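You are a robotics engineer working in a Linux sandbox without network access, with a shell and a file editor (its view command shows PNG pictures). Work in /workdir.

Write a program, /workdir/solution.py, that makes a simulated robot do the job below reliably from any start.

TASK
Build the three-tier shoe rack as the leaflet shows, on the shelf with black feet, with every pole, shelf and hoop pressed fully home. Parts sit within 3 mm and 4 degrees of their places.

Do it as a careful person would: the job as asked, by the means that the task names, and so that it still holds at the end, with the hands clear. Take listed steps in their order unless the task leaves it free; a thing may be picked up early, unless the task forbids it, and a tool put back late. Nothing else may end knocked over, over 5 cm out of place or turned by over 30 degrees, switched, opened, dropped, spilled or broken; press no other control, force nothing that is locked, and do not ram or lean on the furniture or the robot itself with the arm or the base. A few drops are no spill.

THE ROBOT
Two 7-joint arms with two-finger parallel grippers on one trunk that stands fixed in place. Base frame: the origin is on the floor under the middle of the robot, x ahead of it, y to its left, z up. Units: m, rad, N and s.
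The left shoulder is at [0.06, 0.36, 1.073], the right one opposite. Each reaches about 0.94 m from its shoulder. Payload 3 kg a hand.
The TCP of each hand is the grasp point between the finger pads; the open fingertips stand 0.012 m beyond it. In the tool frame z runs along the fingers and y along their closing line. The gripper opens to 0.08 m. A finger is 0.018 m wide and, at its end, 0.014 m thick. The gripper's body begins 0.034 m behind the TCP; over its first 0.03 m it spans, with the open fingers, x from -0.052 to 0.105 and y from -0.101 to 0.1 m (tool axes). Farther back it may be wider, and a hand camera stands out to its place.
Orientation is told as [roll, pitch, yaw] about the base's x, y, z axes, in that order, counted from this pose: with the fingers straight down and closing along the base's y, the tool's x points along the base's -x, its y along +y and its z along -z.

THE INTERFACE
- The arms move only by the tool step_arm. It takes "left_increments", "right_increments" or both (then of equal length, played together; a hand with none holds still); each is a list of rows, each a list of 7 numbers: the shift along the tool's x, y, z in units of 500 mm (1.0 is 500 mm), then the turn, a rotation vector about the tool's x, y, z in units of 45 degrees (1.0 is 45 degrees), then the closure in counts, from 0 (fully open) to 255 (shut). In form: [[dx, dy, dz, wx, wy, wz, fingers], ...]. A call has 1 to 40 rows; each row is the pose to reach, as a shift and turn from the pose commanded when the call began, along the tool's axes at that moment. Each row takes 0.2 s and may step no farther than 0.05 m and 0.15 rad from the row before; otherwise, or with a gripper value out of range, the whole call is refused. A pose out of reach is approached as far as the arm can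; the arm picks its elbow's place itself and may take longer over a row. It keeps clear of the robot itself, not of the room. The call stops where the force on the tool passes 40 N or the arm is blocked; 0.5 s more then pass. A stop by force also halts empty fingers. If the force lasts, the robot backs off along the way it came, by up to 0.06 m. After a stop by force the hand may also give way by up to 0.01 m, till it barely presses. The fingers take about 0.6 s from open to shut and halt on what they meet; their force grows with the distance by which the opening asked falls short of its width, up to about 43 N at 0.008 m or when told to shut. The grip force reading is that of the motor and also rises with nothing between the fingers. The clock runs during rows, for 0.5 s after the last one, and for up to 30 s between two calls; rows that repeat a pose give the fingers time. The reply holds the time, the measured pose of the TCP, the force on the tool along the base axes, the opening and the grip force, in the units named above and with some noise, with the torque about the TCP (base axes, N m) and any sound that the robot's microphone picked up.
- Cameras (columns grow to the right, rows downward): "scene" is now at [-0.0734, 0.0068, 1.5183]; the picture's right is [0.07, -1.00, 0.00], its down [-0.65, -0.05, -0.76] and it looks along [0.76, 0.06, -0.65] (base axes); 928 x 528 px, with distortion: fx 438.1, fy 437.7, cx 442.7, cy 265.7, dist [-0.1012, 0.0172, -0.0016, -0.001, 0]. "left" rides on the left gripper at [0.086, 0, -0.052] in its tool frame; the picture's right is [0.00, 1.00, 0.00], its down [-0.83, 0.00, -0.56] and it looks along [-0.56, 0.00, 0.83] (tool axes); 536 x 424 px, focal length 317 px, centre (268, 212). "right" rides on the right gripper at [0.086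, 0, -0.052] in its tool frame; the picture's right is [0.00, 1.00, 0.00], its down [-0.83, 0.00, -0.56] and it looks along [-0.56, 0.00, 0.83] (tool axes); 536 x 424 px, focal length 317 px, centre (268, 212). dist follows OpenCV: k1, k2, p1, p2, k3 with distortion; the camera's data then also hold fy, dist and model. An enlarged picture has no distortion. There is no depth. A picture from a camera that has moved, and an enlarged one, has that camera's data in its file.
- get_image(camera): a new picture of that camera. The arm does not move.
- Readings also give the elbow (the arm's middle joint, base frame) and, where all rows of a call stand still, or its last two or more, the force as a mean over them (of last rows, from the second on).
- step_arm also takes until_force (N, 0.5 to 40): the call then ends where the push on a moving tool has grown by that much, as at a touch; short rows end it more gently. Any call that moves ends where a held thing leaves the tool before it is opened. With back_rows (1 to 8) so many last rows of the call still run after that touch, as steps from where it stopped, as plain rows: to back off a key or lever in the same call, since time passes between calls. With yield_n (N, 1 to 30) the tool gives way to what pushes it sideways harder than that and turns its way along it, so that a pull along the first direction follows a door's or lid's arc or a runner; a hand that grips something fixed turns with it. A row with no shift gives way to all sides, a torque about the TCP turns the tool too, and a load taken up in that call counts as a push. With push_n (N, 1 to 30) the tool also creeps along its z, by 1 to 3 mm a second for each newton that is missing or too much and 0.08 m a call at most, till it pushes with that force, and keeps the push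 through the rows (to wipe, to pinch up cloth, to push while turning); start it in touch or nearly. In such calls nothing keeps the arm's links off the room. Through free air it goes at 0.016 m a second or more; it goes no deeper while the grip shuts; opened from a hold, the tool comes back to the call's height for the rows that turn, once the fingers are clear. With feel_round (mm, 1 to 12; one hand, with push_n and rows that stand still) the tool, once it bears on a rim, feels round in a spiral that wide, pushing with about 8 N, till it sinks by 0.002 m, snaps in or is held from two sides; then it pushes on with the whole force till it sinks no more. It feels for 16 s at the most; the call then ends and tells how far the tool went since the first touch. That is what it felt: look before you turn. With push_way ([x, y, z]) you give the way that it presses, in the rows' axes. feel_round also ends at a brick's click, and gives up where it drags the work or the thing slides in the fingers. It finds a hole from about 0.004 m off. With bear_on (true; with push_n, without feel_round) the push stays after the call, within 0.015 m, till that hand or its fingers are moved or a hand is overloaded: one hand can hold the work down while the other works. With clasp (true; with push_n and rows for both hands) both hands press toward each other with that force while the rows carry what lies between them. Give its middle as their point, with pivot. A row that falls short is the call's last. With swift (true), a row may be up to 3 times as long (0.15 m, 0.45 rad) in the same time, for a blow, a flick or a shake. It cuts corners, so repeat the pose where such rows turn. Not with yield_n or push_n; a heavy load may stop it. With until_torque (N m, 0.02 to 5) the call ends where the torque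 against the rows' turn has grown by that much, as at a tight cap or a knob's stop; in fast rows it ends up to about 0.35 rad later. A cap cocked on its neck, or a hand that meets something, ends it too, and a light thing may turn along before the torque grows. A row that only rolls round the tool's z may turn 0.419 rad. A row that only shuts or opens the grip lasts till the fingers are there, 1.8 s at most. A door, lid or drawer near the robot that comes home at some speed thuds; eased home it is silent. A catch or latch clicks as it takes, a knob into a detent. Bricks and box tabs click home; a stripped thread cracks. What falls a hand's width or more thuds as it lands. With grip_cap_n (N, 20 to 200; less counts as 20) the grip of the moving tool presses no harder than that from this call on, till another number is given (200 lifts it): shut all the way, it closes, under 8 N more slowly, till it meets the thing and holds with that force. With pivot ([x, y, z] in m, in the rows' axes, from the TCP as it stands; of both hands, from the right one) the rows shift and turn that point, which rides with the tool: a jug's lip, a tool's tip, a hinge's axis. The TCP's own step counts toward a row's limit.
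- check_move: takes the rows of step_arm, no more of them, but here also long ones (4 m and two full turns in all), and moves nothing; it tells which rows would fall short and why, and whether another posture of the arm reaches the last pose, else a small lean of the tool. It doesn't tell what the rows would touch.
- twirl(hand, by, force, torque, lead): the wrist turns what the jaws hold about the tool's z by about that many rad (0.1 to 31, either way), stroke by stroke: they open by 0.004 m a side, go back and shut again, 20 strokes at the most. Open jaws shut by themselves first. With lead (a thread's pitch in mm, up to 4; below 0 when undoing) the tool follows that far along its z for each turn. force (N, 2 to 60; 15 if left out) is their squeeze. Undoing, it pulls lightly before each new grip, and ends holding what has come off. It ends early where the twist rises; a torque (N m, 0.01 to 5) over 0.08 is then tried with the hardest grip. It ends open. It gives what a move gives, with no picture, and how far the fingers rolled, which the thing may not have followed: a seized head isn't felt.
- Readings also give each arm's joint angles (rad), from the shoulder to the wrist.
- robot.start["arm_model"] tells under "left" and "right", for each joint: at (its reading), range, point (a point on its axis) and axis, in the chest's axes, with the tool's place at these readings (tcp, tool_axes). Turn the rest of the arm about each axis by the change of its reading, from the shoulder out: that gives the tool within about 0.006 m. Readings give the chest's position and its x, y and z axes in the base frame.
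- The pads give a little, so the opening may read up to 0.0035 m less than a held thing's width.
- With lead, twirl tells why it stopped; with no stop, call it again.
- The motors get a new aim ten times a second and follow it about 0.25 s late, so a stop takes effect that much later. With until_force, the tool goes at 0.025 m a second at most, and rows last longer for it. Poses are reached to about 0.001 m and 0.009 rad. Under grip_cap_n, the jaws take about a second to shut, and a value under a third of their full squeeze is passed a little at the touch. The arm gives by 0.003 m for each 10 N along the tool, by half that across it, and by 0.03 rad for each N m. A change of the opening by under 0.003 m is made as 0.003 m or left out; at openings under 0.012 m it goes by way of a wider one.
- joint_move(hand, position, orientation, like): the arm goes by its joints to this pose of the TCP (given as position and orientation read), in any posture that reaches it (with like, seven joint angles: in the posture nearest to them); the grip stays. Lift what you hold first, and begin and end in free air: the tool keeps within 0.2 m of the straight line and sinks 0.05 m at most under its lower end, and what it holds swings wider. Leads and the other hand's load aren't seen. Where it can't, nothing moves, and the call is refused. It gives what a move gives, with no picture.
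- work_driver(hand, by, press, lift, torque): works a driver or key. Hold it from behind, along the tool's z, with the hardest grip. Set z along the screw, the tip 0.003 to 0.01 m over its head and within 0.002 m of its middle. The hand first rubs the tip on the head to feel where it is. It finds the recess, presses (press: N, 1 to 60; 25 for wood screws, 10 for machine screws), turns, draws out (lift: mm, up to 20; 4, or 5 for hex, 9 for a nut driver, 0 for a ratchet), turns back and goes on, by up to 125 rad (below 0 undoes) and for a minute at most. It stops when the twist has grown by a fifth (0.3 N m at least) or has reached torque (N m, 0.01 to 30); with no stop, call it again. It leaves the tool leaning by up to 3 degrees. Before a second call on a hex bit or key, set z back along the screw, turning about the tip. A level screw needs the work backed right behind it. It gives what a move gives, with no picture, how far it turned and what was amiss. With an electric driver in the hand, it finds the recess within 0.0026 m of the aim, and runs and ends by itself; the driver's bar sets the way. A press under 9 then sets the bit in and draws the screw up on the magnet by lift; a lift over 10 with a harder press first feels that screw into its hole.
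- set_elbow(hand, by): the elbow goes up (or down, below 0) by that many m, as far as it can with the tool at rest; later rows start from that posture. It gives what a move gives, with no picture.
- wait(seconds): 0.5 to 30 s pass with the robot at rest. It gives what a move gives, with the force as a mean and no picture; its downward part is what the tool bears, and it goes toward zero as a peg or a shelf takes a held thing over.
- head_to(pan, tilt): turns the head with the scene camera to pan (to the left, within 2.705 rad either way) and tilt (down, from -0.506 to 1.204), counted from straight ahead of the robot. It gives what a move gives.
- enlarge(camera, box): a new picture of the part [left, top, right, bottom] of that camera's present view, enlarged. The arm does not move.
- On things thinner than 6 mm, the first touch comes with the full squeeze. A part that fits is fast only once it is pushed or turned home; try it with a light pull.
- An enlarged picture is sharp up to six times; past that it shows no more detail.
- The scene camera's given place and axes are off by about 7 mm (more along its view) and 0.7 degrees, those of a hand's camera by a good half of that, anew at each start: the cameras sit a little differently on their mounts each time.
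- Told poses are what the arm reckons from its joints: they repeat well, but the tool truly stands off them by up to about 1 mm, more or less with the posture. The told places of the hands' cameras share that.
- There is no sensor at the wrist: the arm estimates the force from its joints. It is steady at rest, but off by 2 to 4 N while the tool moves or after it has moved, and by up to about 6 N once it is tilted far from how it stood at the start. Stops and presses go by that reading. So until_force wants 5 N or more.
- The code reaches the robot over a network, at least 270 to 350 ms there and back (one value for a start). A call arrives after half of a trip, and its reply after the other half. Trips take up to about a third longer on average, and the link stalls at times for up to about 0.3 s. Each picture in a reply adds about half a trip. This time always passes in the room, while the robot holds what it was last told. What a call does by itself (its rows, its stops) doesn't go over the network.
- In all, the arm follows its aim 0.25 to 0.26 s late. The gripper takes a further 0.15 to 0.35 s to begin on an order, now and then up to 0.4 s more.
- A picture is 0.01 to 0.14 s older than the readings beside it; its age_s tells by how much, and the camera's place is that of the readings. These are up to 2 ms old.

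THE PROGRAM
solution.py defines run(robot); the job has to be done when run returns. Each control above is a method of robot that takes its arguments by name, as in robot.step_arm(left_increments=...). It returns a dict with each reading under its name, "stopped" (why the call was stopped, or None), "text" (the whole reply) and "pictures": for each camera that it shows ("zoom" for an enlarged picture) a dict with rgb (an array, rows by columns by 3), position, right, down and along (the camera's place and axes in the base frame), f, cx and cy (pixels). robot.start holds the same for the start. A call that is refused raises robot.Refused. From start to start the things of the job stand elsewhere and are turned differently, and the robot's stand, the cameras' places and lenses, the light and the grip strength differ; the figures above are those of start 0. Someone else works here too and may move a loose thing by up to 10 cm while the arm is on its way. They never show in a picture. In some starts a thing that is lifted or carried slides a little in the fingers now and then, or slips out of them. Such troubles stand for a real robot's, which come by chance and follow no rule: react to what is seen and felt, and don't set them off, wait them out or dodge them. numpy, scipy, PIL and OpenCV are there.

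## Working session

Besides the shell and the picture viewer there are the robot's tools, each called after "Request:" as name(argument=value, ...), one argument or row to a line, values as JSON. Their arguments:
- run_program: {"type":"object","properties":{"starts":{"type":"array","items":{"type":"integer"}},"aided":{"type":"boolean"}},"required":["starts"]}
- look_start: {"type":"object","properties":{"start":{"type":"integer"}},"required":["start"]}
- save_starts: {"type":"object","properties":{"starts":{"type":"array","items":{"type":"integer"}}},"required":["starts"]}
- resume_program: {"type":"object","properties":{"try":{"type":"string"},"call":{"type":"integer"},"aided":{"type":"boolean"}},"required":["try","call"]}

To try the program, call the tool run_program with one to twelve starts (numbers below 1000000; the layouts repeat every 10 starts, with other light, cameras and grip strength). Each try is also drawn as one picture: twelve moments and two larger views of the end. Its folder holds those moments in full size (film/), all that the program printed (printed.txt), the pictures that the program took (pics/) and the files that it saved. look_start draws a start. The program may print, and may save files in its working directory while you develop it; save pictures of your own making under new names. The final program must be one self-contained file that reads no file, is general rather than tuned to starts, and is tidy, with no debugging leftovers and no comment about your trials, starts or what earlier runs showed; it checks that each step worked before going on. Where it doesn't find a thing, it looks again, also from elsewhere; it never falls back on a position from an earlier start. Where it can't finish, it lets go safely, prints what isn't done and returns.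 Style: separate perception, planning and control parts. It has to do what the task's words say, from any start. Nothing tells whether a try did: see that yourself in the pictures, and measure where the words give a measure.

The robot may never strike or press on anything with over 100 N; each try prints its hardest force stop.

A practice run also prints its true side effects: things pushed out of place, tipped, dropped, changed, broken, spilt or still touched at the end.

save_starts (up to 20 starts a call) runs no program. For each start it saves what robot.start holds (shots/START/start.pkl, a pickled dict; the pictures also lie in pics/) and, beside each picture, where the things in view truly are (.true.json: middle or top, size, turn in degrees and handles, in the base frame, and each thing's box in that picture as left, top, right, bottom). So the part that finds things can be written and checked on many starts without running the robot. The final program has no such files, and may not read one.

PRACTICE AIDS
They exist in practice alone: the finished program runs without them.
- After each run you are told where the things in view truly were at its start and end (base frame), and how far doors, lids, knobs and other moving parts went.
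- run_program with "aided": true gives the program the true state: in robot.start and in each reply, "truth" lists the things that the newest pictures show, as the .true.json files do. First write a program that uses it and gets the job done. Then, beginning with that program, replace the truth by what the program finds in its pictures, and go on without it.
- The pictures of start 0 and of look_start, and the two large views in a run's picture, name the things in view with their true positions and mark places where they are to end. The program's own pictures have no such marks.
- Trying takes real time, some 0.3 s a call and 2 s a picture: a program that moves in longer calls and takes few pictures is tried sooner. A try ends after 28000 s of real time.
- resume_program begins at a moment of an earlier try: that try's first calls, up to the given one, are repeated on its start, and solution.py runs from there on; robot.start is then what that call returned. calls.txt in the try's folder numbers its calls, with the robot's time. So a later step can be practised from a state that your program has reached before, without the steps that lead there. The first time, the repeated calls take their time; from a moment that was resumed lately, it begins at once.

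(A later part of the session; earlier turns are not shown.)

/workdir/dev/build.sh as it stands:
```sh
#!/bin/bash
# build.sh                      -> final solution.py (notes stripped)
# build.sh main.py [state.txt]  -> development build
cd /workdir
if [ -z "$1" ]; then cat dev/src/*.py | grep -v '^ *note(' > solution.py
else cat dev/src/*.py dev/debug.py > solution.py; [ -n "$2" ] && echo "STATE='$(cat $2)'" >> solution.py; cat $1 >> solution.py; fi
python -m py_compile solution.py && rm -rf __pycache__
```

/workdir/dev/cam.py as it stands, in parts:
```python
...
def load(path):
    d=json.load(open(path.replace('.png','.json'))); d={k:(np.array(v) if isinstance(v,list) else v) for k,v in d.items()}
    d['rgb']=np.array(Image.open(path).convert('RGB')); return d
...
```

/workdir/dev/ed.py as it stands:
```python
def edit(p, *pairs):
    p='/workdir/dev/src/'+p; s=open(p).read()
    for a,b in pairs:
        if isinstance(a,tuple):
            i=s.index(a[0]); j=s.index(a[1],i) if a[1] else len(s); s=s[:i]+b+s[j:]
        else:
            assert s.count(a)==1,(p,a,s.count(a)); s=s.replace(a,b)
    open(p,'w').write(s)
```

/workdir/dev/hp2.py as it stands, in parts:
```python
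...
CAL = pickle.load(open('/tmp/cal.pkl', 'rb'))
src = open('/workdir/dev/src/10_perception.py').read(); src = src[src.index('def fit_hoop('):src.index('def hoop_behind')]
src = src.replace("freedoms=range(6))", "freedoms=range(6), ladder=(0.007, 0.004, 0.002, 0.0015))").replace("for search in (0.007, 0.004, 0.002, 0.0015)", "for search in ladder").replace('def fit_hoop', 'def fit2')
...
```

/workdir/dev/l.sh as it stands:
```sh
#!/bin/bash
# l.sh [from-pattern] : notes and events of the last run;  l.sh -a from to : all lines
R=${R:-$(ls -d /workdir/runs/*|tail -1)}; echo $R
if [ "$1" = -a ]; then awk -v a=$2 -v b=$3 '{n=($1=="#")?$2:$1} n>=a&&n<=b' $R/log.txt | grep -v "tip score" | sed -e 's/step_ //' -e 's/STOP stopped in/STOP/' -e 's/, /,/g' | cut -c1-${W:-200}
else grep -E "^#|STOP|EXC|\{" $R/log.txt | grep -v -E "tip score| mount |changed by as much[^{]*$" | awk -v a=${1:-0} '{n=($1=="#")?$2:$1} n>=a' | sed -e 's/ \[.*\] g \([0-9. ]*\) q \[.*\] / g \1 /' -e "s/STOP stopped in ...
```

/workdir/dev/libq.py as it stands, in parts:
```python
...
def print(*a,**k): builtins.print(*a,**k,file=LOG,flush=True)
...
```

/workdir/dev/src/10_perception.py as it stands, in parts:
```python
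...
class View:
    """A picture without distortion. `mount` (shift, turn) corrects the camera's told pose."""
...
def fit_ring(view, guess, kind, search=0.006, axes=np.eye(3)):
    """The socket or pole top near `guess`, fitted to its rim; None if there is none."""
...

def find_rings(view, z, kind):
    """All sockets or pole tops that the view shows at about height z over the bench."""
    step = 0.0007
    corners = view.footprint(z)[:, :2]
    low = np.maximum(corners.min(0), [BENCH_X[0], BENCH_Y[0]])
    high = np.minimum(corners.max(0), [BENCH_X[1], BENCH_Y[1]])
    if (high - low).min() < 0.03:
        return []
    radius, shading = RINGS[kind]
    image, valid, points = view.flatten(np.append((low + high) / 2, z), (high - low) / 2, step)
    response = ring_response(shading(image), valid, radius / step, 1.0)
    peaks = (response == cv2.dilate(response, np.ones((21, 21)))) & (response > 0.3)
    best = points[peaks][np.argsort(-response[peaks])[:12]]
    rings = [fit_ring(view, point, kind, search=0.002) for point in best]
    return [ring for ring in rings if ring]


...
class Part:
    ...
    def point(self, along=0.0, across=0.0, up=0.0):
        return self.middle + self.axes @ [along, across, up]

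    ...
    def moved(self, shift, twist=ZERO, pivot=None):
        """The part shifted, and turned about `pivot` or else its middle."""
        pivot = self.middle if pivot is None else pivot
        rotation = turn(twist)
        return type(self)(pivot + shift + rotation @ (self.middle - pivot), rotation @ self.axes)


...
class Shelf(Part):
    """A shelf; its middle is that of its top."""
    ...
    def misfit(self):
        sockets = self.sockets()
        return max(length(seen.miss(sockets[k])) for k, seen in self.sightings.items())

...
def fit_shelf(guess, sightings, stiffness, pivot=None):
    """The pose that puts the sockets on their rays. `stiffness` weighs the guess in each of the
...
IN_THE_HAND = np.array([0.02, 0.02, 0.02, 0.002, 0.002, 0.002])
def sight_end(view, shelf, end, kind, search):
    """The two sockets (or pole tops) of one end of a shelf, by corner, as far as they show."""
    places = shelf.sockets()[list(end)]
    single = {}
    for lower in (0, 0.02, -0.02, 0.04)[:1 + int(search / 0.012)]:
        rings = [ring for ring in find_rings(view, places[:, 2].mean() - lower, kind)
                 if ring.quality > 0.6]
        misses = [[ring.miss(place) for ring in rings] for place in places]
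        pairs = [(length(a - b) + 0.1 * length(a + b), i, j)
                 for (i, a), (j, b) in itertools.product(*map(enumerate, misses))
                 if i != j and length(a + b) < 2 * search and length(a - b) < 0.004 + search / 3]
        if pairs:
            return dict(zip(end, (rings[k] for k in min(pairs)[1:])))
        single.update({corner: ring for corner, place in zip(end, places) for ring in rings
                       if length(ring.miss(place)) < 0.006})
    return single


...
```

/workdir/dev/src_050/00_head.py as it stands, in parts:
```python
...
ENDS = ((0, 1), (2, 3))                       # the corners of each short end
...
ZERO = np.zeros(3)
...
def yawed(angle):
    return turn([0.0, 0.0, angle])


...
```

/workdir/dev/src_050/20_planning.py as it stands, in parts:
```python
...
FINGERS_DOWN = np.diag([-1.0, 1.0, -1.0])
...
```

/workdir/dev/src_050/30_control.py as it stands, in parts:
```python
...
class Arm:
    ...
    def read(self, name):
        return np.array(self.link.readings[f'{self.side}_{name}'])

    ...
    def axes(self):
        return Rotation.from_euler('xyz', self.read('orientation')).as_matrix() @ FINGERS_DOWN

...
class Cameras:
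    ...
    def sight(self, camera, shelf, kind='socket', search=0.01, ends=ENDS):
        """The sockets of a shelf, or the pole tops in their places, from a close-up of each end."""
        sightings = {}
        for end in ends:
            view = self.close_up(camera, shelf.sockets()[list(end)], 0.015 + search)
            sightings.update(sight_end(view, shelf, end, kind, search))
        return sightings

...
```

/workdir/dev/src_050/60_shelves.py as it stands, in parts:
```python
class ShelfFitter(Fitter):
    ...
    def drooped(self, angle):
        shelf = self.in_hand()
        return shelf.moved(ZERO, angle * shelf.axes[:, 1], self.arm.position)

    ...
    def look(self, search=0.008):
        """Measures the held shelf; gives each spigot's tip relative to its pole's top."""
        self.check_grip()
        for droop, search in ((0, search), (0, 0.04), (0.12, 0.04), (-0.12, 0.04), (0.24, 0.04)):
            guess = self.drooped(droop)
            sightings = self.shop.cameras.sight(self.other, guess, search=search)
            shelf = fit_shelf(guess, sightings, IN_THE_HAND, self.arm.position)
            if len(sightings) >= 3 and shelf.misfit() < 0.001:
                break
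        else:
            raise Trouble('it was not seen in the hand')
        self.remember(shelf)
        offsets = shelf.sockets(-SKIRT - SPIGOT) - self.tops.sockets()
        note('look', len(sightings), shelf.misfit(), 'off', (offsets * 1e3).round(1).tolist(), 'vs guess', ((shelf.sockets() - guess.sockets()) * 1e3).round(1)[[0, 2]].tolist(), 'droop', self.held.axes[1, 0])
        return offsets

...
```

View /tmp/m.png

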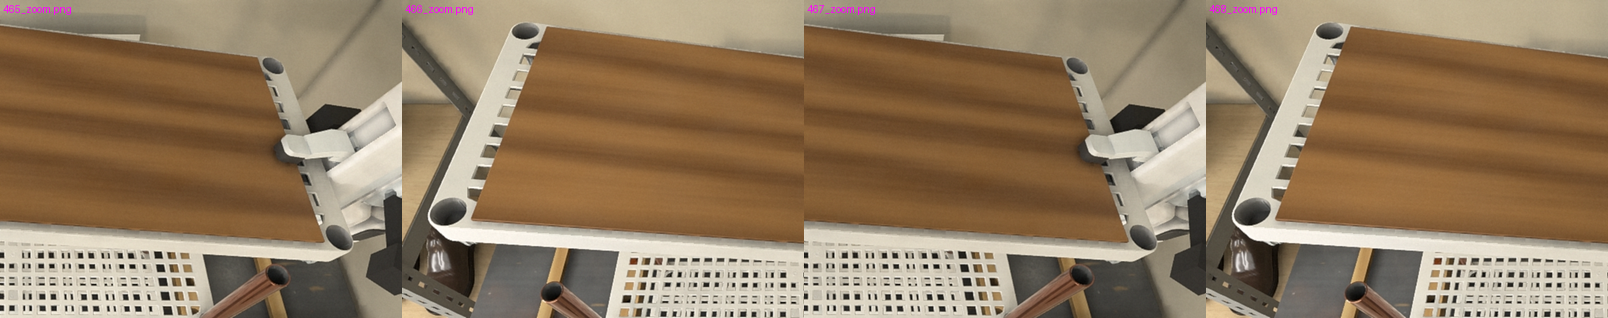

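```bash
cd /workdir; cat dev/lib.py | head -30; cat > /tmp/d.py <<'E'
import sys, json, pickle, base64, zlib, glob
import numpy as np
from PIL import Image
src=''.join(open(f).read() for f in sorted(glob.glob('/workdir/dev/src/*.py')))
def note(*a): pass
exec(src)
np.set_printoptions(precision=4, suppress=True)
R='/workdir/runs/054_start125/'
st=pickle.loads(zlib.decompress(base64.b64decode(open(R+'state_poles2.txt').read())))
def view(n,cam='left'):
    d=json.load(open(R+f'pics/{n}_zoom.json')); d['rgb']=np.array(Image.open(R+f'pics/{n}_zoom.png').convert('RGB')); return View(d,st['mounts'][cam])
for n in (465,466):
    v=view(n)
    for z in np.arange(1.21,1.34,0.01):
        print(n,round(z,2),[(r.point[:2].round(4).tolist(),round(r.radius*1e3,1),round(r.quality,2)) for r in find_rings(v,z,'socket')])
E
python /tmp/d.py; R=runs/054_start125 W=150 dev/l.sh -a 494 513 | grep -E "^(49[5-7]|51[0-3])"
```

```text
import numpy as np, cv2
from scipy.spatial.transform import Rotation as Rot
from scipy.optimize import least_squares
np.set_printoptions(precision=4,suppress=True,linewidth=200)
R0=np.diag([-1.,1,-1]); Z=np.array([0,0,1.])
def rv(v): return Rot.from_rotvec(v).as_matrix()
def lg(R): return Rot.from_matrix(R).as_rotvec()
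def Rz(a): return rv([0,0,a])
def from_rpy(o): return Rot.from_euler('xyz',o).as_matrix()@R0
def to_rpy(R): return Rot.from_matrix(R@R0.T).as_euler('xyz')
def ori(tilt,head=0,roll=0):
    "degrees: tilt from vertical toward heading; roll about tool z"
    d=np.radians
    return Rz(d(head))@rv([0,-d(tilt),0])@R0@Rz(d(roll))
class Kin:
    def __init__(s,start,hand):
        m=start['arm_model'][hand]; s.at=np.array(m['at']); s.rng=np.array(m['range'])
        s.pt=np.array(m['point'])+start['chest position']; s.ax=np.array(m['axis']); s.ax/=np.linalg.norm(s.ax,axis=1)[:,None]
        s.tcp=np.array(m['tcp'])+start['chest position']; s.R=np.array(m['tool_axes']).T
        s.K=[np.cross(np.eye(3),a) for a in s.ax]
    def fk(s,q):
        R=np.eye(3); t=np.zeros(3); P=[];A=[]
        for i in range(7):
            P.append(R@s.pt[i]+t); A.append(R@s.ax[i]); a=q[i]-s.at[i]; K=s.K[i]
            Ri=np.eye(3)+np.sin(a)*K+(1-np.cos(a))*K@K
            t=t+R@(s.pt[i]-Ri@s.pt[i]); R=R@Ri
        return R@s.tcp+t,R@s.R,np.array(P),np.array(A)
    def ik(s,p,R,q0,it=80,margin=0.03,null=0.1):
        q=np.array(q0,float); lo=s.rng[:,0]+margin; hi=s.rng[:,1]-margin; lo[3]=0.5; mid=(lo+hi)/2; half=(hi-lo)/2
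        for k in range(it):
465 1.21 [([0.6848, -0.2932], np.float64(10.6), np.float64(0.52)), ([0.873, -0.2918], np.float64(9.8), np.float64(0.52))]
465 1.22 [([0.6804, -0.2855], np.float64(10.3), np.float64(0.52)), ([0.8633, -0.2841], np.float64(9.6), np.float64(0.5))]
465 1.23 [([0.6758, -0.278], np.float64(10.2), np.float64(0.49)), ([0.8533, -0.2783], np.float64(11.0), np.float64(0.52))]
465 1.24 [([0.6715, -0.271], np.float64(10.4), np.float64(0.55)), ([0.8436, -0.2706], np.float64(10.7), np.float64(0.52))]
465 1.25 [([0.8338, -0.2629], np.float64(10.4), np.float64(0.51))]
465 1.26 [([0.824, -0.2551], np.float64(10.0), np.float64(0.51))]
465 1.27 [([0.8143, -0.2474], np.float64(9.8), np.float64(0.5))]
465 1.28 []
465 1.29 []
465 1.3 []
465 1.31 []
465 1.32 []
465 1.33 []
465 1.34 []
466 1.21 [([0.9649, 0.2794], np.float64(11.0), np.float64(0.6))]
466 1.22 [([0.7197, 0.2684], np.float64(11.1), np.float64(0.45)), ([0.9526, 0.271], np.float64(10.7), np.float64(0.57))]
466 1.23 [([0.9402, 0.2626], np.float64(10.4), np.float64(0.58))]
466 1.24 [([0.7088, 0.2526], np.float64(11.4), np.float64(0.62)), ([0.9278, 0.254], np.float64(10.1), np.float64(0.61))]
466 1.25 [([0.7031, 0.2443], np.float64(11.2), np.float64(0.61)), ([0.9154, 0.2456], np.float64(9.8), np.float64(0.58))]
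466 1.26 [([0.6975, 0.2358], np.float64(10.8), np.float64(0.58)), ([0.9049, 0.237], np.float64(11.3), np.float64(0.69))]
466 1.27 [([0.6919, 0.2274], np.float64(10.5), np.float64(0.58)), ([0.8924, 0.2285], np.float64(10.9), np.float64(0.7))]
466 1.28 [([0.687, 0.2196], np.float64(10.9), np.float64(0.67)), ([0.88, 0.2199], np.float64(10.5), np.float64(0.7))]
466 1.29 [([0.6814, 0.2112], np.float64(10.6), np.float64(0.66)), ([0.8675, 0.2115], np.float64(10.2), np.float64(0.7))]
466 1.3 [([0.6759, 0.2028], np.float64(10.3), np.float64(0.63)), ([0.8553, 0.2033], np.float64(10.0), np.float64(0.67))]
466 1.31 [([0.6704, 0.1952], np.float64(10.4), np.float64(0.48))]
466 1.32 [([0.6649, 0.1868], np.float64(10.1), np.float64(0.46))]
466 1.33 [([0.6608, 0.1782], np.float64(10.9), np.float64(0.52)), ([0.8206, 0.1782], np.float64(11.2), np.float64(0.52))]
466 1.34 [([0.8081, 0.1695], np.float64(10.8), np.float64(0.5)), ([0.6552, 0.1696], np.float64(10.5), np.float64(0.5))]
495 r 823.9 [0.5871,-0.4679,0.8008] [1.581,0.002,-1.562] F [0.1,0.0,7.5] M [0.5,0.49,0.13] g 0.0108 35.7 q [-0.53,0.68,0.16,2.48,2.72,1.55,-1.66]  
496 r 825.3 [0.5861,-0.4679,0.811] [1.592,0.002,-1.562] F [-0.1,-0.9,1.8] M [0.56,0.03,0.35] g 0.0096 35.6 q [-0.53,0.65,0.16,2.5,2.73,1.55,-1.66]  
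497 r 828.0 [0.5874,-0.4675,0.8591] [1.679,-0.002,-1.564] F [1.7,-1.0,-1.8] M [0.59,1.31,0.39] g 0.0083 36.2 q [-0.55,0.54,0.18,2.56,2.74,1.6,-1.64]  
510 r 851.3 [0.6746,-0.2632,1.2846] [1.99,0.002,-0.25] F [-0.7,-1.0,-1.8] M [-0.71,0.89,0.49] g 0.0083 36.0 q [-0.38,0.15,0.22,1.98,1.95,1.7,-0.55]  
511 r 853.5 [0.7391,-0.2518,1.2865] [1.988,-0.005,0.0] F [-0.6,-1.8,-0.7] M [-0.92,0.74,0.49] g 0.0083 36.3 q [-0.33,0.5,0.23,1.51,1.81,1.8,-0.36]  
512 r 855.7 [0.7396,-0.2551,1.2313] [1.754,0.009,0.0] F [-1.7,-1.1,-1.8] M [-0.87,0.56,0.28] g 0.0083 36.0 q [-0.3,0.5,0.17,1.5,1.61,1.75,-0.39]  
```

```bash
cd /workdir; cat > /tmp/e.py <<'E'
from ed import edit
edit('10_perception.py',
 ('''def find_rings(view, z, kind):
    """All sockets or pole tops that the view shows at about height z over the bench."""''',
  '''def find_rings(view, z, kind, axes=np.eye(3)):
    """All sockets or pole tops that the view shows at about height z, tilted like `axes`."""'''),
 ("fit_ring(view, point, kind, search=0.002) for", "fit_ring(view, point, kind, 0.002, axes) for"),
 ("find_rings(view, places[:, 2].mean() - lower, kind)\n", "find_rings(view, places[:, 2].mean() - lower, kind, shelf.axes)\n"))
E
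(cd dev; PYTHONPATH=. python /tmp/e.py); sed -i '/^for n in (465/,$d' /tmp/d.py; cat >> /tmp/d.py <<'E'
tcp=np.array([0.7478,-0.2537,1.2324]); axes=Rotation.from_euler('xyz',[1.768,0.002,-0.004]).as_matrix()@FINGERS_DOWN
base=Shelf(tcp+np.array([0.0162,0.2177,0.001]),yawed(np.pi/2))
for droop in (0,0.12,-0.12,0.24,-0.06,-0.18):
    g=base.moved(ZERO,(-0.06+droop)*base.axes[:,1],tcp); s={}
    for n,end in ((465,ENDS[0]),(466,ENDS[1])): s.update(sight_end(view(n),g,end,'socket',0.04))
    sh=fit_shelf(g,s,IN_THE_HAND,tcp)
    print(droop,{k:round(float(r.quality),2) for k,r in s.items()}, s and round(sh.misfit(),5), sh.axes[2,0].round(3))
E
python /tmp/d.py; grep -h -A3 "shelf gap" runs/05[04]*/log.txt | grep -v '^#' | grep -o ' g [0-9.]*' | awk '{printf "%s ", $2; if (NR%3==0) printf "| "}'; echo; grep -h -m1 -E "look . .* droop" runs/05[04]*/log.txt | awk '{printf "%s ", $NF}'
```

```text
0 {0: 0.63, 1: 0.71} 0.0 0.061
0.12 {} {} -0.06
-0.12 {0: 0.95, 1: 0.95, 2: 1.0, 3: 0.96} 2e-05 0.154
0.24 {2: 0.7} 1e-05 -0.167
-0.06 {0: 0.92, 1: 0.88, 2: 1.0, 3: 0.93} 3e-05 0.154
-0.18 {0: 0.68, 1: 0.71, 2: 0.69, 3: 0.66} 6e-05 0.154
0.007 0.0054 0.0054 | 0.0097 0.0081 0.0081 | 0.0069 0.0056 0.0056 | 0.0096 0.0083 0.0079 | 0.007 0.0054 0.0054 | 0.0102 0.008 0.0125 | 0.007 0.0055 0.0055 | 0.0069 0.0054 0.0054 | 0.0096 0.008 0.008 | 0.0069 0.0055 0.0055 | 0.0097 0.0083 0.0083 | 0.0069 0.0055 0.0055 | 0.0096 0.0081 0.0081 | 0.0067 0.0055 0.0055 | 0.0097 0.008 0.008 | 0.0069 0.0055 0.0055 | 0.0101 0.0081 0.0081 | 0.007 0.0054 0.0054 | 0.0102 0.008 0.008 | 0.0068 0.0055 0.0055 | 0.0095 0.008 0.008 | 0.007 0.0055 0.0055 | 0.0097 0.008 0.008 | 0.0072 0.0055 0.0055 | 0.0097 0.0081 0.0081 | 0.0068 0.0054 0.0054 | 0.0102 0.0082 0.0082 | 0.007 0.0055 0.0054 | 0.0093 0.0079 0.0089 | 0.0069 0.0054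 0.0054 | 0.0096 0.0078 0.008 | 0.007 0.0056 0.0056 | 0.0101 0.008 0.008 | 0.0069 0.0055 0.0055 | 0.0102 0.0101 0.0101 | 0.0096 0.0083 0.0083 | 0.007 0.0055 0.0055 | 0.0097 0.008 0.008 | 0.0071 0.0055 0.0055 | 0.0097 0.008 0.008 | 0.007 0.0055 0.0055 | 0.0096 0.0081 0.0081 | 0.007 0.0056 0.0056 | 0.0097 0.0081 0.0079 | 0.007 0.0055 0.0055 | 0.0094 0.0078 0.0078 | 0.0068 0.0054 0.0054 | 0.0094 0.0079 0.0079 | 
0.1124 0.0974 0.1014 0.1029 0.1037 0.1027 0.1043 0.1031 0.1016 0.0993 0.1085 0.1048 0.1112 0.1039 0.1005 0.1052 0.1157 0.1023 0.1007 0.1038 0.1026 0.1037 0.1061 0.1042 
```

```bash
cd /workdir; cat > /tmp/e.py <<'E'
from ed import edit
edit('60_shelves.py',
 ('''        for droop, search in ((0, search), (0, 0.04), (0.12, 0.04), (-0.12, 0.04), (0.24, 0.04)):
            guess = self.drooped(droop)
            sightings = self.shop.cameras.sight(self.other, guess, search=search)
''', '''        for k, droop in enumerate((0, 0, 0.08, -0.08, 0.16, -0.16, 0.24)):
            guess = self.drooped(droop)
            sightings = self.shop.cameras.sight(self.other, guess, search=0.04 if k else search)
'''))
E
(cd dev; PYTHONPATH=. python /tmp/e.py); for r in 121 127 132; do grep -E -B3 -A14 "RETRY straighten" runs/054_start$r/log.txt | grep -E "^#" | cut -c1-120; done; grep -h " top " runs/05[04]*/log.txt | tr -d '[]' | awk '{printf "%.1f\n", 1000*sqrt($4*$4+$5*$5)}' | sort -n | awk '{a[NR]=$1} END{print NR, a[int(NR*.5)], a[int(NR*.9)], a[int(NR*.97)], a[NR]}'; R=runs/054_start132 W=120 dev/l.sh -a 40 47;  R=runs/054_start132 W=120 dev/l.sh -a 122 129
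```

```text
# 86 top [0.001 0.002 0.   ]
# 86 RETRY straighten
# 93 press True [0.0005 0.001  0.1719]
# 96 top [0.0003 0.0013 0.    ]
# 98 plan right [ 0.8086 -0.3323  0.9287] [ 0.8534 -0.275   0.7792] tilt 8.0000 cam [-0.8975  0.4185 -0.1392] room 0.012
# 55 top [ 0.0018 -0.0005  0.    ]
# 55 RETRY straighten
# 62 press True [ 0.0005 -0.0008  0.1721]
# 65 top [ 0.0006 -0.0007  0.    ]
# 65 plan left [0.7396 0.2691 0.9292] [0.6761 0.2045 0.7797] tilt 0.0000 cam [-1.  0.  0.] room 0.0200
# 430 top [-0.0021  0.0008  0.    ]
# 430 RETRY straighten
# 437 press True [-0.0007  0.0004  0.1718]
# 440 top [-0.0003  0.0005  0.    ]
# 443 SAVED poles2 real 804
200 0.8 1.6 2.0 3.1
runs/054_start132
40 l 66.9 [0.7926,0.2622,0.9109] [-0.002,-0.129,0.438] F [-0.3,-0.2,1.1] M [0.11,0.09,0.36] g 0.022 44.1 q [0.24,0.71,-0
41 l 68.4 [0.7932,0.2624,0.9462] [-0.002,-0.127,0.436] F [-0.6,-1.6,0.3] M [-0.04,0.06,-0.04] g 0.0205 43.8 q [0.24,0.66
# 41 RETRY far left pole it slid in the fingers
42 l 69.5 [0.7919,0.2619,0.9456] [-0.002,-0.129,0.436] F [-1.4,-0.8,0.3] M [0.02,-0.04,0.03] g 0.0205 43.3 q [0.24,0.66,
43 l 70.5 [0.7929,0.262,0.9455] [-0.002,-0.127,0.438] F [-1.2,0.2,0.3] M [-0.07,-0.04,0.12] g 0.0205 43.8 q [0.24,0.66,-
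44 l 71.9 [0.793,0.262,0.9416] [-0.002,-0.127,0.438] F [0.3,-0.3,0.4] M [-0.07,0.22,0.16] g 0.0205 44.0 q [0.24,0.67,-0.
45 l 73.7 [0.7933,0.262,0.9389] [0.0,-0.129,0.436] F [0.0,-0.2,1.4] M [0.07,0.26,0.26] g 0.0205 44.2 q [0.24,0.67,-0.12,
46 l 75.4 [0.7932,0.262,0.9389] [-0.002,-0.127,0.436] F [0.4,-1.0,1.2] M [0.13,0.18,0.11] g 0.0205 43.9 q [0.24,0.67,-0.
47 l 76.9 [0.7931,0.262,0.9389] [-0.002,-0.129,0.438] F [0.4,-1.2,1.0] M [0.09,0.18,0.12] g 0.0364 0.1 q [0.24,0.67,-0.1
runs/054_start132
122 r 186.7 [0.7948,-0.3395,0.9114] [-0.002,-0.051,0.0] F [-0.9,-1.6,0.5] M [0.02,-0.13,0.16] g 0.0227 44.0 q [0.04,0.72
123 r 188.2 [0.7946,-0.3396,0.9466] [-0.002,-0.051,0.0] F [-1.8,-2.7,-2.3] M [0.12,-0.26,0.14] g 0.0216 44.2 q [0.04,0.6
# 123 RETRY far right pole it slid in the fingers
124 r 189.3 [0.7946,-0.3396,0.9463] [-0.002,-0.051,0.0] F [-1.9,-2.5,-2.0] M [0.09,-0.25,0.15] g 0.0216 43.5 q [0.04,0.6
125 r 190.3 [0.7956,-0.3395,0.9459] [-0.002,-0.051,0.0] F [-2.1,-2.6,-1.4] M [0.08,-0.25,0.19] g 0.0216 43.9 q [0.04,0.6
126 r 191.6 [0.7945,-0.3393,0.942] [-0.002,-0.051,0.0] F [-1.7,-2.3,-0.4] M [0.01,-0.35,0.21] g 0.0216 44.0 q [0.04,0.68
127 r 194.1 [0.7955,-0.3392,0.9308] [-0.002,-0.053,0.0] F [-2.1,-1.7,-1.1] M [-0.05,-0.54,0.17] g 0.0212 44.0 q [0.04,0.
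128 r 195.7 [0.7954,-0.3392,0.9308] [-0.002,-0.051,0.0] F [-0.8,-0.5,-0.8] M [-0.18,-0.36,0.11] g 0.0212 43.4 q [0.04,0.
129 r 197.0 [0.7946,-0.3392,0.9308] [-0.002,-0.051,0.0] F [-1.6,-0.8,-1.3] M [-0.09,-0.32,0.13] g 0.036 0.1 q [0.04,0.7,
```

```bash
cd /workdir; dev/build.sh; python dev/lint.py; awk 'length>100' solution.py | head; grep -n -E "note\(|open\(|pickle|truth|debug" solution.py; cp solution.py dev/final_055.py; wc -l solution.py; md5sum solution.py
```

```text
undefined set()
blank runs [] notes 0
one blank before top-level [83, 266, 286, 695, 772, 898, 1116]
1850 solution.py
5b8315ce8e8bacd93db2647179470584  solution.py
```

Request:
run_program(
  starts=[140,141,142,143,144,145,146,147,148,149,152,153],
)

```text
start 140: the program ran to its end; ended at 1134 s after 694 calls; force stops 0; side effects: none; picture: runs/055_start140/film.png
truly, at the start (base frame, m): footed shelf middle [0.791, -0.029, 0.76], turned -93.0 degrees; grid shelf middle [0.827, 0.433, 0.787], turned -2.0 degrees; wood-topped shelf middle [0.844, -0.514, 0.788], turned 0.0 degrees; copper pole middle [0.605, 0.271, 0.834], turned -90.0 degrees; copper pole middle [0.66, 0.271, 0.834], turned -90.0 degrees; copper pole middle [0.715, 0.271, 0.834], turned -90.0 degrees; copper pole middle [0.77, 0.271, 0.834], turned -90.0 degrees; copper pole middle [0.647, -0.353, 0.834], turned -87.0 degrees; copper pole middle [0.702, -0.35, 0.834], turned -87.0 degrees; copper pole middle [0.757, -0.346, 0.834], turned -87.0 degrees; copper pole middle [0.812, -0.343, 0.834], turned -87.0 degrees; copper hoop middle [0.93, 0.272, 0.802], turned -90.0 degrees; copper hoop middle [0.972, -0.334, 0.802], turned -87.0 degrees; drying block middle [0.852, -0.341, 0.754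], turned -87.0 degrees; drying rest middle [0.844, -0.514, 0.762], turned -90.0 degrees
truly, at the end (base frame, m): footed shelf middle [0.792, -0.03, 0.759], turned -93.0 degrees; grid shelf middle [0.792, -0.03, 0.952], turned -93.0 degrees; wood-topped shelf middle [0.791, -0.03, 1.145], turned 87.0 degrees; copper pole middle [0.894, 0.205, 1.048], turned -96.0 degrees; copper pole middle [0.718, 0.216, 1.048], turned -95.0 degrees; copper pole middle [0.718, 0.216, 0.857], turned -96.0 degrees; copper pole middle [0.894, 0.205, 0.857], turned -95.0 degrees; copper pole middle [0.865, -0.275, 1.048], turned -83.0 degrees; copper pole middle [0.689, -0.264, 1.048], turned -174.0 degrees; copper pole middle [0.69, -0.265, 0.857], turned -82.0 degrees; copper pole middle [0.866, -0.275, 0.857], turned -175.0 degrees; copper hoop middle [0.806, 0.21, 1.196], turned -93.0 degrees; copper hoop middle [0.777, -0.27, 1.196], turned -93.0 degrees
The rack is built.

start 141: the program ran to its end; ended at 1173 s after 732 calls; force stops 0; side effects: none; picture: runs/055_start141/film.png
truly, at the start (base frame, m): footed shelf middle [0.765, -0.035, 0.76], turned -90.0 degrees; grid shelf middle [0.855, 0.427, 0.787], turned 0.0 degrees; wood-topped shelf middle [0.795, -0.51, 0.788], turned 2.0 degrees; copper pole middle [0.607, 0.271, 0.834], turned -91.0 degrees; copper pole middle [0.662, 0.27, 0.834], turned -91.0 degrees; copper pole middle [0.717, 0.268, 0.834], turned -91.0 degrees; copper pole middle [0.772, 0.267, 0.834], turned -91.0 degrees; copper pole middle [0.643, -0.328, 0.834], turned -92.0 degrees; copper pole middle [0.698, -0.33, 0.834], turned -92.0 degrees; copper pole middle [0.753, -0.331, 0.834], turned -92.0 degrees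; copper pole middle [0.808, -0.333, 0.834], turned -92.0 degrees; copper hoop middle [0.932, 0.262, 0.802], turned -91.0 degrees; copper hoop middle [0.968, -0.337, 0.802], turned -92.0 degrees; drying block middle [0.848, -0.334, 0.754], turned -92.0 degrees; drying rest middle [0.795, -0.51, 0.762], turned -88.0 degrees; drying block middle [0.812, 0.266, 0.754], turned -91.0 degrees
truly, at the end (base frame, m): footed shelf middle [0.764, -0.035, 0.759], turned -90.0 degrees; grid shelf middle [0.764, -0.035, 0.952], turned -90.0 degrees; wood-topped shelf middle [0.763, -0.036, 1.145], turned 90.0 degrees; copper pole middle [0.852, 0.205, 1.048], turned -107.0 degrees; copper pole middle [0.676, 0.205, 1.048], turned -8.0 degrees; copper pole middle [0.676, 0.206, 0.857], turned -99.0 degrees; copper pole middle [0.852, 0.206, 0.857], turned -121.0 degrees; copper pole middle [0.851, -0.276, 1.048], turned -89.0 degrees; copper pole middle [0.675, -0.276, 1.048], turned -177.0 degrees; copper pole middle [0.676, -0.276, 0.857], turned -88.0 degrees; copper pole middle [0.852, -0.276, 0.857], turned -65.0 degrees; copper hoop middle [0.764, 0.205, 1.196], turned -90.0 degrees; copper hoop middle [0.763, -0.276, 1.196], turned -90.0 degrees
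Trouble with the far left pole: a part slipped out of the left hand.
The rack is built.

start 142: the program ran to its end; ended at 1085 s after 685 calls; force stops 1, the hardest at 40 N; side effects: none; picture: runs/055_start142/film.png
truly, at the start (base frame, m): footed shelf middle [0.75, -0.043, 0.76], turned -90.0 degrees; grid shelf middle [0.866, 0.422, 0.787], turned 1.0 degrees; wood-topped shelf middle [0.808, -0.49, 0.788], turned -3.0 degrees; copper pole middle [0.628, 0.26, 0.834], turned -89.0 degrees; copper pole middle [0.683, 0.261, 0.834], turned -89.0 degrees; copper pole middle [0.738, 0.262, 0.834], turned -89.0 degrees; copper pole middle [0.793, 0.262, 0.834], turned -89.0 degrees; copper pole middle [0.63, -0.34, 0.834], turned -90.0 degrees; copper pole middle [0.685, -0.34, 0.834], turned -90.0 degrees; copper pole middle [0.74, -0.34, 0.834], turned -90.0 degrees; copper pole middle [0.795, -0.34, 0.834], turned -90.0 degrees; copper hoop middle [0.953, 0.264, 0.802], turned -89.0 degrees; copper hoop middle [0.955, -0.34, 0.802], turned -90.0 degrees
truly, at the end (base frame, m): footed shelf middle [0.749, -0.043, 0.759], turned -90.0 degrees; grid shelf middle [0.749, -0.044, 0.952], turned -90.0 degrees; wood-topped shelf middle [0.748, -0.044, 1.145], turned 90.0 degrees; copper pole middle [0.837, 0.197, 1.048], turned -76.0 degrees; copper pole middle [0.661, 0.197, 1.048], turned -8.0 degrees; copper pole middle [0.661, 0.197, 0.857], turned -97.0 degrees; copper pole middle [0.837, 0.197, 0.857], turned -120.0 degrees; copper pole middle [0.836, -0.285, 1.048], turned -178.0 degrees; copper pole middle [0.66, -0.284, 1.048], turned -177.0 degrees; copper pole middle [0.661, -0.284, 0.857], turned -87.0 degrees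; copper pole middle [0.837, -0.284, 0.857], turned -87.0 degrees; copper hoop middle [0.749, 0.196, 1.196], turned -90.0 degrees; copper hoop middle [0.748, -0.285, 1.196], turned -90.0 degrees
The rack is built.

start 143: the program ran to its end; ended at 1110 s after 705 calls; force stops 0; side effects: none; picture: runs/055_start143/film.png
truly, at the start (base frame, m): footed shelf middle [0.762, -0.034, 0.76], turned -92.0 degrees; grid shelf middle [0.819, 0.417, 0.787], turned 4.0 degrees; wood-topped shelf middle [0.841, -0.494, 0.788], turned 1.0 degrees; copper pole middle [0.604, 0.265, 0.834], turned -90.0 degrees; copper pole middle [0.659, 0.264, 0.834], turned -90.0 degrees; copper pole middle [0.714, 0.264, 0.834], turned -90.0 degrees; copper pole middle [0.769, 0.264, 0.834], turned -90.0 degrees; copper pole middle [0.628, -0.328, 0.834], turned -90.0 degrees; copper pole middle [0.683, -0.329, 0.834], turned -90.0 degrees; copper pole middle [0.738, -0.329, 0.834], turned -90.0 degrees; copper pole middle [0.793, -0.329, 0.834], turned -90.0 degrees; copper hoop middle [0.929, 0.263, 0.802], turned -90.0 degrees; copper hoop middle [0.953, -0.329, 0.802], turned -90.0 degrees; drying block middle [0.833, -0.329, 0.754], turned -90.0 degrees; drying rest middle [0.841, -0.494, 0.762], turned -89.0 degrees
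truly, at the end (base frame, m): footed shelf middle [0.762, -0.034, 0.759], turned -92.0 degrees; grid shelf middle [0.762, -0.034, 0.952], turned -92.0 degrees; wood-topped shelf middle [0.762, -0.035, 1.145], turned 88.0 degrees; copper pole middle [0.859, 0.203, 1.048], turned -96.0 degrees; copper pole middle [0.683, 0.209, 1.048], turned -22.0 degrees; copper pole middle [0.683, 0.209, 0.857], turned -97.0 degrees; copper pole middle [0.859, 0.203, 0.857], turned -6.0 degrees; copper pole middle [0.842, -0.278, 1.048], turned -87.0 degrees; copper pole middle [0.666, -0.272, 1.048], turned -175.0 degrees; copper pole middle [0.666, -0.272, 0.857], turned -86.0 degrees; copper pole middle [0.842, -0.278, 0.857], turned -63.0 degrees; copper hoop middle [0.771, 0.206, 1.196], turned -92.0 degrees; copper hoop middle [0.754, -0.275, 1.196], turned -92.0 degrees
The rack is built.

start 144: the program ran to its end; ended at 1216 s after 750 calls; force stops 0; side effects: none; picture: runs/055_start144/film.png
truly, at the start (base frame, m): footed shelf middle [0.765, -0.035, 0.76], turned -90.0 degrees; grid shelf middle [0.85, 0.422, 0.787], turned 0.0 degrees; wood-topped shelf middle [0.85, -0.492, 0.788], turned 0.0 degrees; copper pole middle [0.63, 0.27, 0.834], turned -90.0 degrees; copper pole middle [0.685, 0.27, 0.834], turned -90.0 degrees; copper pole middle [0.74, 0.27, 0.834], turned -90.0 degrees; copper pole middle [0.795, 0.27, 0.834], turned -90.0 degrees; copper pole middle [0.63, -0.34, 0.834], turned -90.0 degrees; copper pole middle [0.685, -0.34, 0.834], turned -90.0 degrees; copper pole middle [0.74, -0.34, 0.834], turned -90.0 degrees; copper pole middle [0.795, -0.34, 0.834], turned -90.0 degrees; copper hoop middle [0.955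, 0.27, 0.802], turned -90.0 degrees; copper hoop middle [0.955, -0.34, 0.802], turned -90.0 degrees
truly, at the end (base frame, m): footed shelf middle [0.765, -0.034, 0.759], turned -90.0 degrees; grid shelf middle [0.765, -0.034, 0.952], turned -90.0 degrees; wood-topped shelf middle [0.764, -0.034, 1.145], turned 90.0 degrees; copper pole middle [0.854, 0.206, 1.048], turned -96.0 degrees; copper pole middle [0.678, 0.207, 1.048], turned -7.0 degrees; copper pole middle [0.678, 0.207, 0.857], turned -97.0 degrees; copper pole middle [0.854, 0.206, 0.857], turned -5.0 degrees; copper pole middle [0.852, -0.275, 1.048], turned -87.0 degrees; copper pole middle [0.676, -0.274, 1.048], turned -176.0 degrees; copper pole middle [0.677, -0.274, 0.857], turned -65.0 degrees; copper pole middle [0.853, -0.275, 0.857], turned -63.0 degrees; copper hoop middle [0.766, 0.207, 1.196], turned -90.0 degrees; copper hoop middle [0.763, -0.275, 1.196], turned -90.0 degrees
Trouble with the near right pole: a part slipped out of the right hand.
The rack is built.

start 145: the program ran to its end; ended at 1150 s after 739 calls; force stops 0; side effects: none; picture: runs/055_start145/film.png
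truly, at the start (base frame, m): footed shelf middle [0.765, -0.035, 0.76], turned -90.0 degrees; grid shelf middle [0.85, 0.422, 0.787], turned 0.0 degrees; wood-topped shelf middle [0.85, -0.492, 0.788], turned 0.0 degrees; copper pole middle [0.63, 0.27, 0.834], turned -90.0 degrees; copper pole middle [0.685, 0.27, 0.834], turned -90.0 degrees; copper pole middle [0.74, 0.27, 0.834], turned -90.0 degrees; copper pole middle [0.795, 0.27, 0.834], turned -90.0 degrees; copper pole middle [0.63, -0.34, 0.834], turned -90.0 degrees; copper pole middle [0.685, -0.34, 0.834], turned -90.0 degrees; copper pole middle [0.74, -0.34, 0.834], turned -90.0 degrees; copper pole middle [0.795, -0.34, 0.834], turned -90.0 degrees; copper hoop middle [0.955, 0.27, 0.802], turned -90.0 degrees; copper hoop middle [0.955, -0.34, 0.802], turned -90.0 degrees; drying block middle [0.835, -0.34, 0.754], turned -90.0 degrees; drying rest middle [0.85, -0.492, 0.762], turned -90.0 degrees; drying block middle [0.835, 0.27, 0.754], turned -90.0 degrees
truly, at the end (base frame, m): footed shelf middle [0.764, -0.037, 0.759], turned -90.0 degrees; grid shelf middle [0.764, -0.037, 0.952], turned -90.0 degrees; wood-topped shelf middle [0.763, -0.037, 1.145], turned 90.0 degrees; copper pole middle [0.852, 0.204, 1.048], turned -81.0 degrees; copper pole middle [0.676, 0.204, 1.048], turned -7.0 degrees; copper pole middle [0.676, 0.204, 0.857], turned -97.0 degrees; copper pole middle [0.852, 0.204, 0.857], turned -6.0 degrees; copper pole middle [0.851, -0.277, 1.048], turned -87.0 degrees; copper pole middle [0.675, -0.277, 1.048], turned -176.0 degrees; copper pole middle [0.676, -0.277, 0.857], turned -86.0 degrees; copper pole middle [0.852, -0.277, 0.857], turned -63.0 degrees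; copper hoop middle [0.763, 0.204, 1.196], turned -90.0 degrees; copper hoop middle [0.762, -0.277, 1.196], turned -90.0 degrees
Trouble with the far left pole: a part slipped out of the left hand.
The rack is built.

start 146: the program ran to its end; ended at 1114 s after 706 calls; force stops 0; side effects: none; picture: runs/055_start146/film.png
truly, at the start (base frame, m): footed shelf middle [0.765, -0.035, 0.76], turned -90.0 degrees; grid shelf middle [0.85, 0.422, 0.787], turned 0.0 degrees; wood-topped shelf middle [0.85, -0.492, 0.788], turned 0.0 degrees; copper pole middle [0.63, 0.27, 0.834], turned -90.0 degrees; copper pole middle [0.685, 0.27, 0.834], turned -90.0 degrees; copper pole middle [0.74, 0.27, 0.834], turned -90.0 degrees; copper pole middle [0.795, 0.27, 0.834], turned -90.0 degrees; copper pole middle [0.63, -0.34, 0.834], turned -90.0 degrees; copper pole middle [0.685, -0.34, 0.834], turned -90.0 degrees; copper pole middle [0.74, -0.34, 0.834], turned -90.0 degrees; copper pole middle [0.795, -0.34, 0.834], turned -90.0 degrees; copper hoop middle [0.955, 0.27, 0.802], turned -90.0 degrees; copper hoop middle [0.955, -0.34, 0.802], turned -90.0 degrees; drying block middle [0.835, 0.27, 0.754], turned -90.0 degrees; drying rest middle [0.85, 0.422, 0.762], turned -90.0 degrees
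truly, at the end (base frame, m): footed shelf middle [0.765, -0.035, 0.759], turned -90.0 degrees; grid shelf middle [0.765, -0.035, 0.952], turned -90.0 degrees; wood-topped shelf middle [0.764, -0.035, 1.145], turned 90.0 degrees; copper pole middle [0.853, 0.206, 1.048], turned -96.0 degrees; copper pole middle [0.677, 0.206, 1.048], turned -7.0 degrees; copper pole middle [0.677, 0.206, 0.857], turned -97.0 degrees; copper pole middle [0.853, 0.206, 0.857], turned -5.0 degrees; copper pole middle [0.852, -0.276, 1.048], turned -87.0 degrees; copper pole middle [0.676, -0.275, 1.048], turned -176.0 degrees; copper pole middle [0.677, -0.276, 0.857], turned -86.0 degrees; copper pole middle [0.853, -0.276, 0.857], turned -63.0 degrees; copper hoop middle [0.765, 0.206, 1.196], turned -90.0 degrees; copper hoop middle [0.764, -0.276, 1.196], turned -90.0 degrees
The rack is built.

start 147: the program ran to its end; ended at 1147 s after 691 calls; force stops 0; side effects: none; picture: runs/055_start147/film.png
truly, at the start (base frame, m): footed shelf middle [0.765, -0.035, 0.76], turned -90.0 degrees; grid shelf middle [0.85, 0.422, 0.787], turned 0.0 degrees; wood-topped shelf middle [0.85, -0.492, 0.788], turned 0.0 degrees; copper pole middle [0.63, 0.27, 0.834], turned -90.0 degrees; copper pole middle [0.685, 0.27, 0.834], turned -90.0 degrees; copper pole middle [0.74, 0.27, 0.834], turned -90.0 degrees; copper pole middle [0.795, 0.27, 0.834], turned -90.0 degrees; copper pole middle [0.63, -0.34, 0.834], turned -90.0 degrees; copper pole middle [0.685, -0.34, 0.834], turned -90.0 degrees; copper pole middle [0.74, -0.34, 0.834], turned -90.0 degrees; copper pole middle [0.795, -0.34, 0.834], turned -90.0 degrees; copper hoop middle [0.955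, 0.27, 0.802], turned -90.0 degrees; copper hoop middle [0.955, -0.34, 0.802], turned -90.0 degrees; drying block middle [0.835, 0.27, 0.754], turned -90.0 degrees; drying block middle [0.835, -0.34, 0.754], turned -90.0 degrees; drying rest middle [0.85, 0.422, 0.762], turned -90.0 degrees
truly, at the end (base frame, m): footed shelf middle [0.764, -0.036, 0.759], turned -90.0 degrees; grid shelf middle [0.763, -0.036, 0.952], turned -90.0 degrees; wood-topped shelf middle [0.763, -0.036, 1.145], turned 90.0 degrees; copper pole middle [0.852, 0.204, 1.048], turned -96.0 degrees; copper pole middle [0.676, 0.205, 1.048], turned -7.0 degrees; copper pole middle [0.676, 0.205, 0.857], turned -97.0 degrees; copper pole middle [0.852, 0.204, 0.857], turned -120.0 degrees; copper pole middle [0.85, -0.277, 1.048], turned -88.0 degrees; copper pole middle [0.674, -0.277, 1.048], turned -176.0 degrees; copper pole middle [0.675, -0.277, 0.857], turned -86.0 degrees; copper pole middle [0.851, -0.277, 0.857], turned -63.0 degrees; copper hoop middle [0.764, 0.204, 1.196], turned -90.0 degrees; copper hoop middle [0.762, -0.277, 1.196], turned -90.0 degrees
The rack is built.

start 148: the program ran to its end; ended at 1131 s after 673 calls; force stops 0; side effects: none; picture: runs/055_start148/film.png
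truly, at the start (base frame, m): footed shelf middle [0.765, -0.035, 0.76], turned -90.0 degrees; grid shelf middle [0.85, 0.422, 0.787], turned 0.0 degrees; wood-topped shelf middle [0.85, -0.492, 0.788], turned 0.0 degrees; copper pole middle [0.63, 0.27, 0.834], turned -90.0 degrees; copper pole middle [0.685, 0.27, 0.834], turned -90.0 degrees; copper pole middle [0.74, 0.27, 0.834], turned -90.0 degrees; copper pole middle [0.795, 0.27, 0.834], turned -90.0 degrees; copper pole middle [0.63, -0.34, 0.834], turned -90.0 degrees; copper pole middle [0.685, -0.34, 0.834], turned -90.0 degrees; copper pole middle [0.74, -0.34, 0.834], turned -90.0 degrees; copper pole middle [0.795, -0.34, 0.834], turned -90.0 degrees; copper hoop middle [0.955, 0.27, 0.802], turned -90.0 degrees; copper hoop middle [0.955, -0.34, 0.802], turned -90.0 degrees; drying block middle [0.835, 0.27, 0.754], turned -90.0 degrees; drying rest middle [0.85, 0.422, 0.762], turned -90.0 degrees; drying block middle [0.835, -0.34, 0.754], turned -90.0 degrees
truly, at the end (base frame, m): footed shelf middle [0.765, -0.036, 0.759], turned -90.0 degrees; grid shelf middle [0.764, -0.035, 0.952], turned -90.0 degrees; wood-topped shelf middle [0.764, -0.035, 1.145], turned 90.0 degrees; copper pole middle [0.853, 0.205, 1.048], turned -96.0 degrees; copper pole middle [0.677, 0.206, 1.048], turned -7.0 degrees; copper pole middle [0.677, 0.205, 0.857], turned -97.0 degrees; copper pole middle [0.853, 0.205, 0.857], turned -5.0 degrees; copper pole middle [0.852, -0.276, 1.048], turned -87.0 degrees; copper pole middle [0.676, -0.275, 1.048], turned -176.0 degrees; copper pole middle [0.676, -0.276, 0.857], turned -86.0 degrees; copper pole middle [0.852, -0.276, 0.857], turned -63.0 degrees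; copper hoop middle [0.765, 0.206, 1.196], turned -90.0 degrees; copper hoop middle [0.763, -0.276, 1.196], turned -90.0 degrees
The rack is built.

start 149: the program ran to its end; ended at 1099 s after 687 calls; force stops 0; side effects: none; picture: runs/055_start149/film.png
truly, at the start (base frame, m): footed shelf middle [0.765, -0.035, 0.76], turned -90.0 degrees; grid shelf middle [0.85, 0.422, 0.787], turned 0.0 degrees; wood-topped shelf middle [0.85, -0.492, 0.788], turned 0.0 degrees; copper pole middle [0.63, 0.27, 0.834], turned -90.0 degrees; copper pole middle [0.685, 0.27, 0.834], turned -90.0 degrees; copper pole middle [0.74, 0.27, 0.834], turned -90.0 degrees; copper pole middle [0.795, 0.27, 0.834], turned -90.0 degrees; copper pole middle [0.63, -0.34, 0.834], turned -90.0 degrees; copper pole middle [0.685, -0.34, 0.834], turned -90.0 degrees; copper pole middle [0.74, -0.34, 0.834], turned -90.0 degrees; copper pole middle [0.795, -0.34, 0.834], turned -90.0 degrees; copper hoop middle [0.955, 0.27, 0.802], turned -90.0 degrees; copper hoop middle [0.955, -0.34, 0.802], turned -90.0 degrees; drying block middle [0.835, 0.27, 0.754], turned -90.0 degrees
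truly, at the end (base frame, m): footed shelf middle [0.764, -0.036, 0.759], turned -90.0 degrees; grid shelf middle [0.764, -0.036, 0.952], turned -90.0 degrees; wood-topped shelf middle [0.764, -0.036, 1.145], turned 90.0 degrees; copper pole middle [0.852, 0.205, 1.048], turned -96.0 degrees; copper pole middle [0.676, 0.204, 1.048], turned -7.0 degrees; copper pole middle [0.676, 0.205, 0.857], turned -97.0 degrees; copper pole middle [0.852, 0.205, 0.857], turned -5.0 degrees; copper pole middle [0.852, -0.277, 1.048], turned -87.0 degrees; copper pole middle [0.676, -0.277, 1.048], turned -176.0 degrees; copper pole middle [0.677, -0.277, 0.857], turned -87.0 degrees; copper pole middle [0.853, -0.276, 0.857], turned -63.0 degrees; copper hoop middle [0.764, 0.204, 1.196], turned -90.0 degrees; copper hoop middle [0.764, -0.277, 1.196], turned -90.0 degrees
The rack is built.

start 152: the program ran to its end; ended at 1085 s after 686 calls; force stops 0; side effects: none; picture: runs/055_start152/film.png
truly, at the start (base frame, m): footed shelf middle [0.75, -0.043, 0.76], turned -90.0 degrees; grid shelf middle [0.866, 0.422, 0.787], turned 1.0 degrees; wood-topped shelf middle [0.808, -0.49, 0.788], turned -3.0 degrees; copper pole middle [0.628, 0.26, 0.834], turned -89.0 degrees; copper pole middle [0.683, 0.261, 0.834], turned -89.0 degrees; copper pole middle [0.738, 0.262, 0.834], turned -89.0 degrees; copper pole middle [0.793, 0.262, 0.834], turned -89.0 degrees; copper pole middle [0.63, -0.34, 0.834], turned -90.0 degrees; copper pole middle [0.685, -0.34, 0.834], turned -90.0 degrees; copper pole middle [0.74, -0.34, 0.834], turned -90.0 degrees; copper pole middle [0.795, -0.34, 0.834], turned -90.0 degrees; copper hoop middle [0.953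, 0.264, 0.802], turned -89.0 degrees; copper hoop middle [0.955, -0.34, 0.802], turned -90.0 degrees
truly, at the end (base frame, m): footed shelf middle [0.749, -0.043, 0.759], turned -90.0 degrees; grid shelf middle [0.749, -0.043, 0.952], turned -90.0 degrees; wood-topped shelf middle [0.749, -0.043, 1.145], turned 90.0 degrees; copper pole middle [0.837, 0.197, 1.048], turned -76.0 degrees; copper pole middle [0.661, 0.197, 1.048], turned -8.0 degrees; copper pole middle [0.661, 0.197, 0.857], turned -97.0 degrees; copper pole middle [0.837, 0.197, 0.857], turned -120.0 degrees; copper pole middle [0.837, -0.284, 1.048], turned -177.0 degrees; copper pole middle [0.661, -0.284, 1.048], turned -176.0 degrees; copper pole middle [0.662, -0.284, 0.857], turned -86.0 degrees; copper pole middle [0.838, -0.284, 0.857], turned -88.0 degrees; copper hoop middle [0.749, 0.197, 1.196], turned -90.0 degrees; copper hoop middle [0.749, -0.284, 1.196], turned -90.0 degrees
The rack is built.

start 153: the program ran to its end; ended at 1145 s after 711 calls; force stops 0; side effects: none; picture: runs/055_start153/film.png
truly, at the start (base frame, m): footed shelf middle [0.762, -0.034, 0.76], turned -92.0 degrees; grid shelf middle [0.819, 0.417, 0.787], turned 4.0 degrees; wood-topped shelf middle [0.841, -0.494, 0.788], turned 1.0 degrees; copper pole middle [0.604, 0.265, 0.834], turned -90.0 degrees; copper pole middle [0.659, 0.264, 0.834], turned -90.0 degrees; copper pole middle [0.714, 0.264, 0.834], turned -90.0 degrees; copper pole middle [0.769, 0.264, 0.834], turned -90.0 degrees; copper pole middle [0.628, -0.328, 0.834], turned -90.0 degrees; copper pole middle [0.683, -0.329, 0.834], turned -90.0 degrees; copper pole middle [0.738, -0.329, 0.834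], turned -90.0 degrees; copper pole middle [0.793, -0.329, 0.834], turned -90.0 degrees; copper hoop middle [0.929, 0.263, 0.802], turned -90.0 degrees; copper hoop middle [0.953, -0.329, 0.802], turned -90.0 degrees; drying block middle [0.809, 0.264, 0.754], turned -90.0 degrees
truly, at the end (base frame, m): footed shelf middle [0.76, -0.033, 0.759], turned -92.0 degrees; grid shelf middle [0.76, -0.033, 0.952], turned -92.0 degrees; wood-topped shelf middle [0.76, -0.033, 1.145], turned 88.0 degrees; copper pole middle [0.856, 0.204, 1.048], turned -96.0 degrees; copper pole middle [0.681, 0.21, 1.048], turned -22.0 degrees; copper pole middle [0.681, 0.21, 0.857], turned -97.0 degrees; copper pole middle [0.856, 0.204, 0.857], turned -6.0 degrees; copper pole middle [0.84, -0.277, 1.048], turned -87.0 degrees; copper pole middle [0.664, -0.271, 1.048], turned -176.0 degrees; copper pole middle [0.664, -0.271, 0.857], turned -86.0 degrees; copper pole middle [0.84, -0.277, 0.857], turned -87.0 degrees; copper hoop middle [0.769, 0.207, 1.196], turned -92.0 degrees; copper hoop middle [0.752, -0.274, 1.196], turned -92.0 degrees
The rack is built.
```

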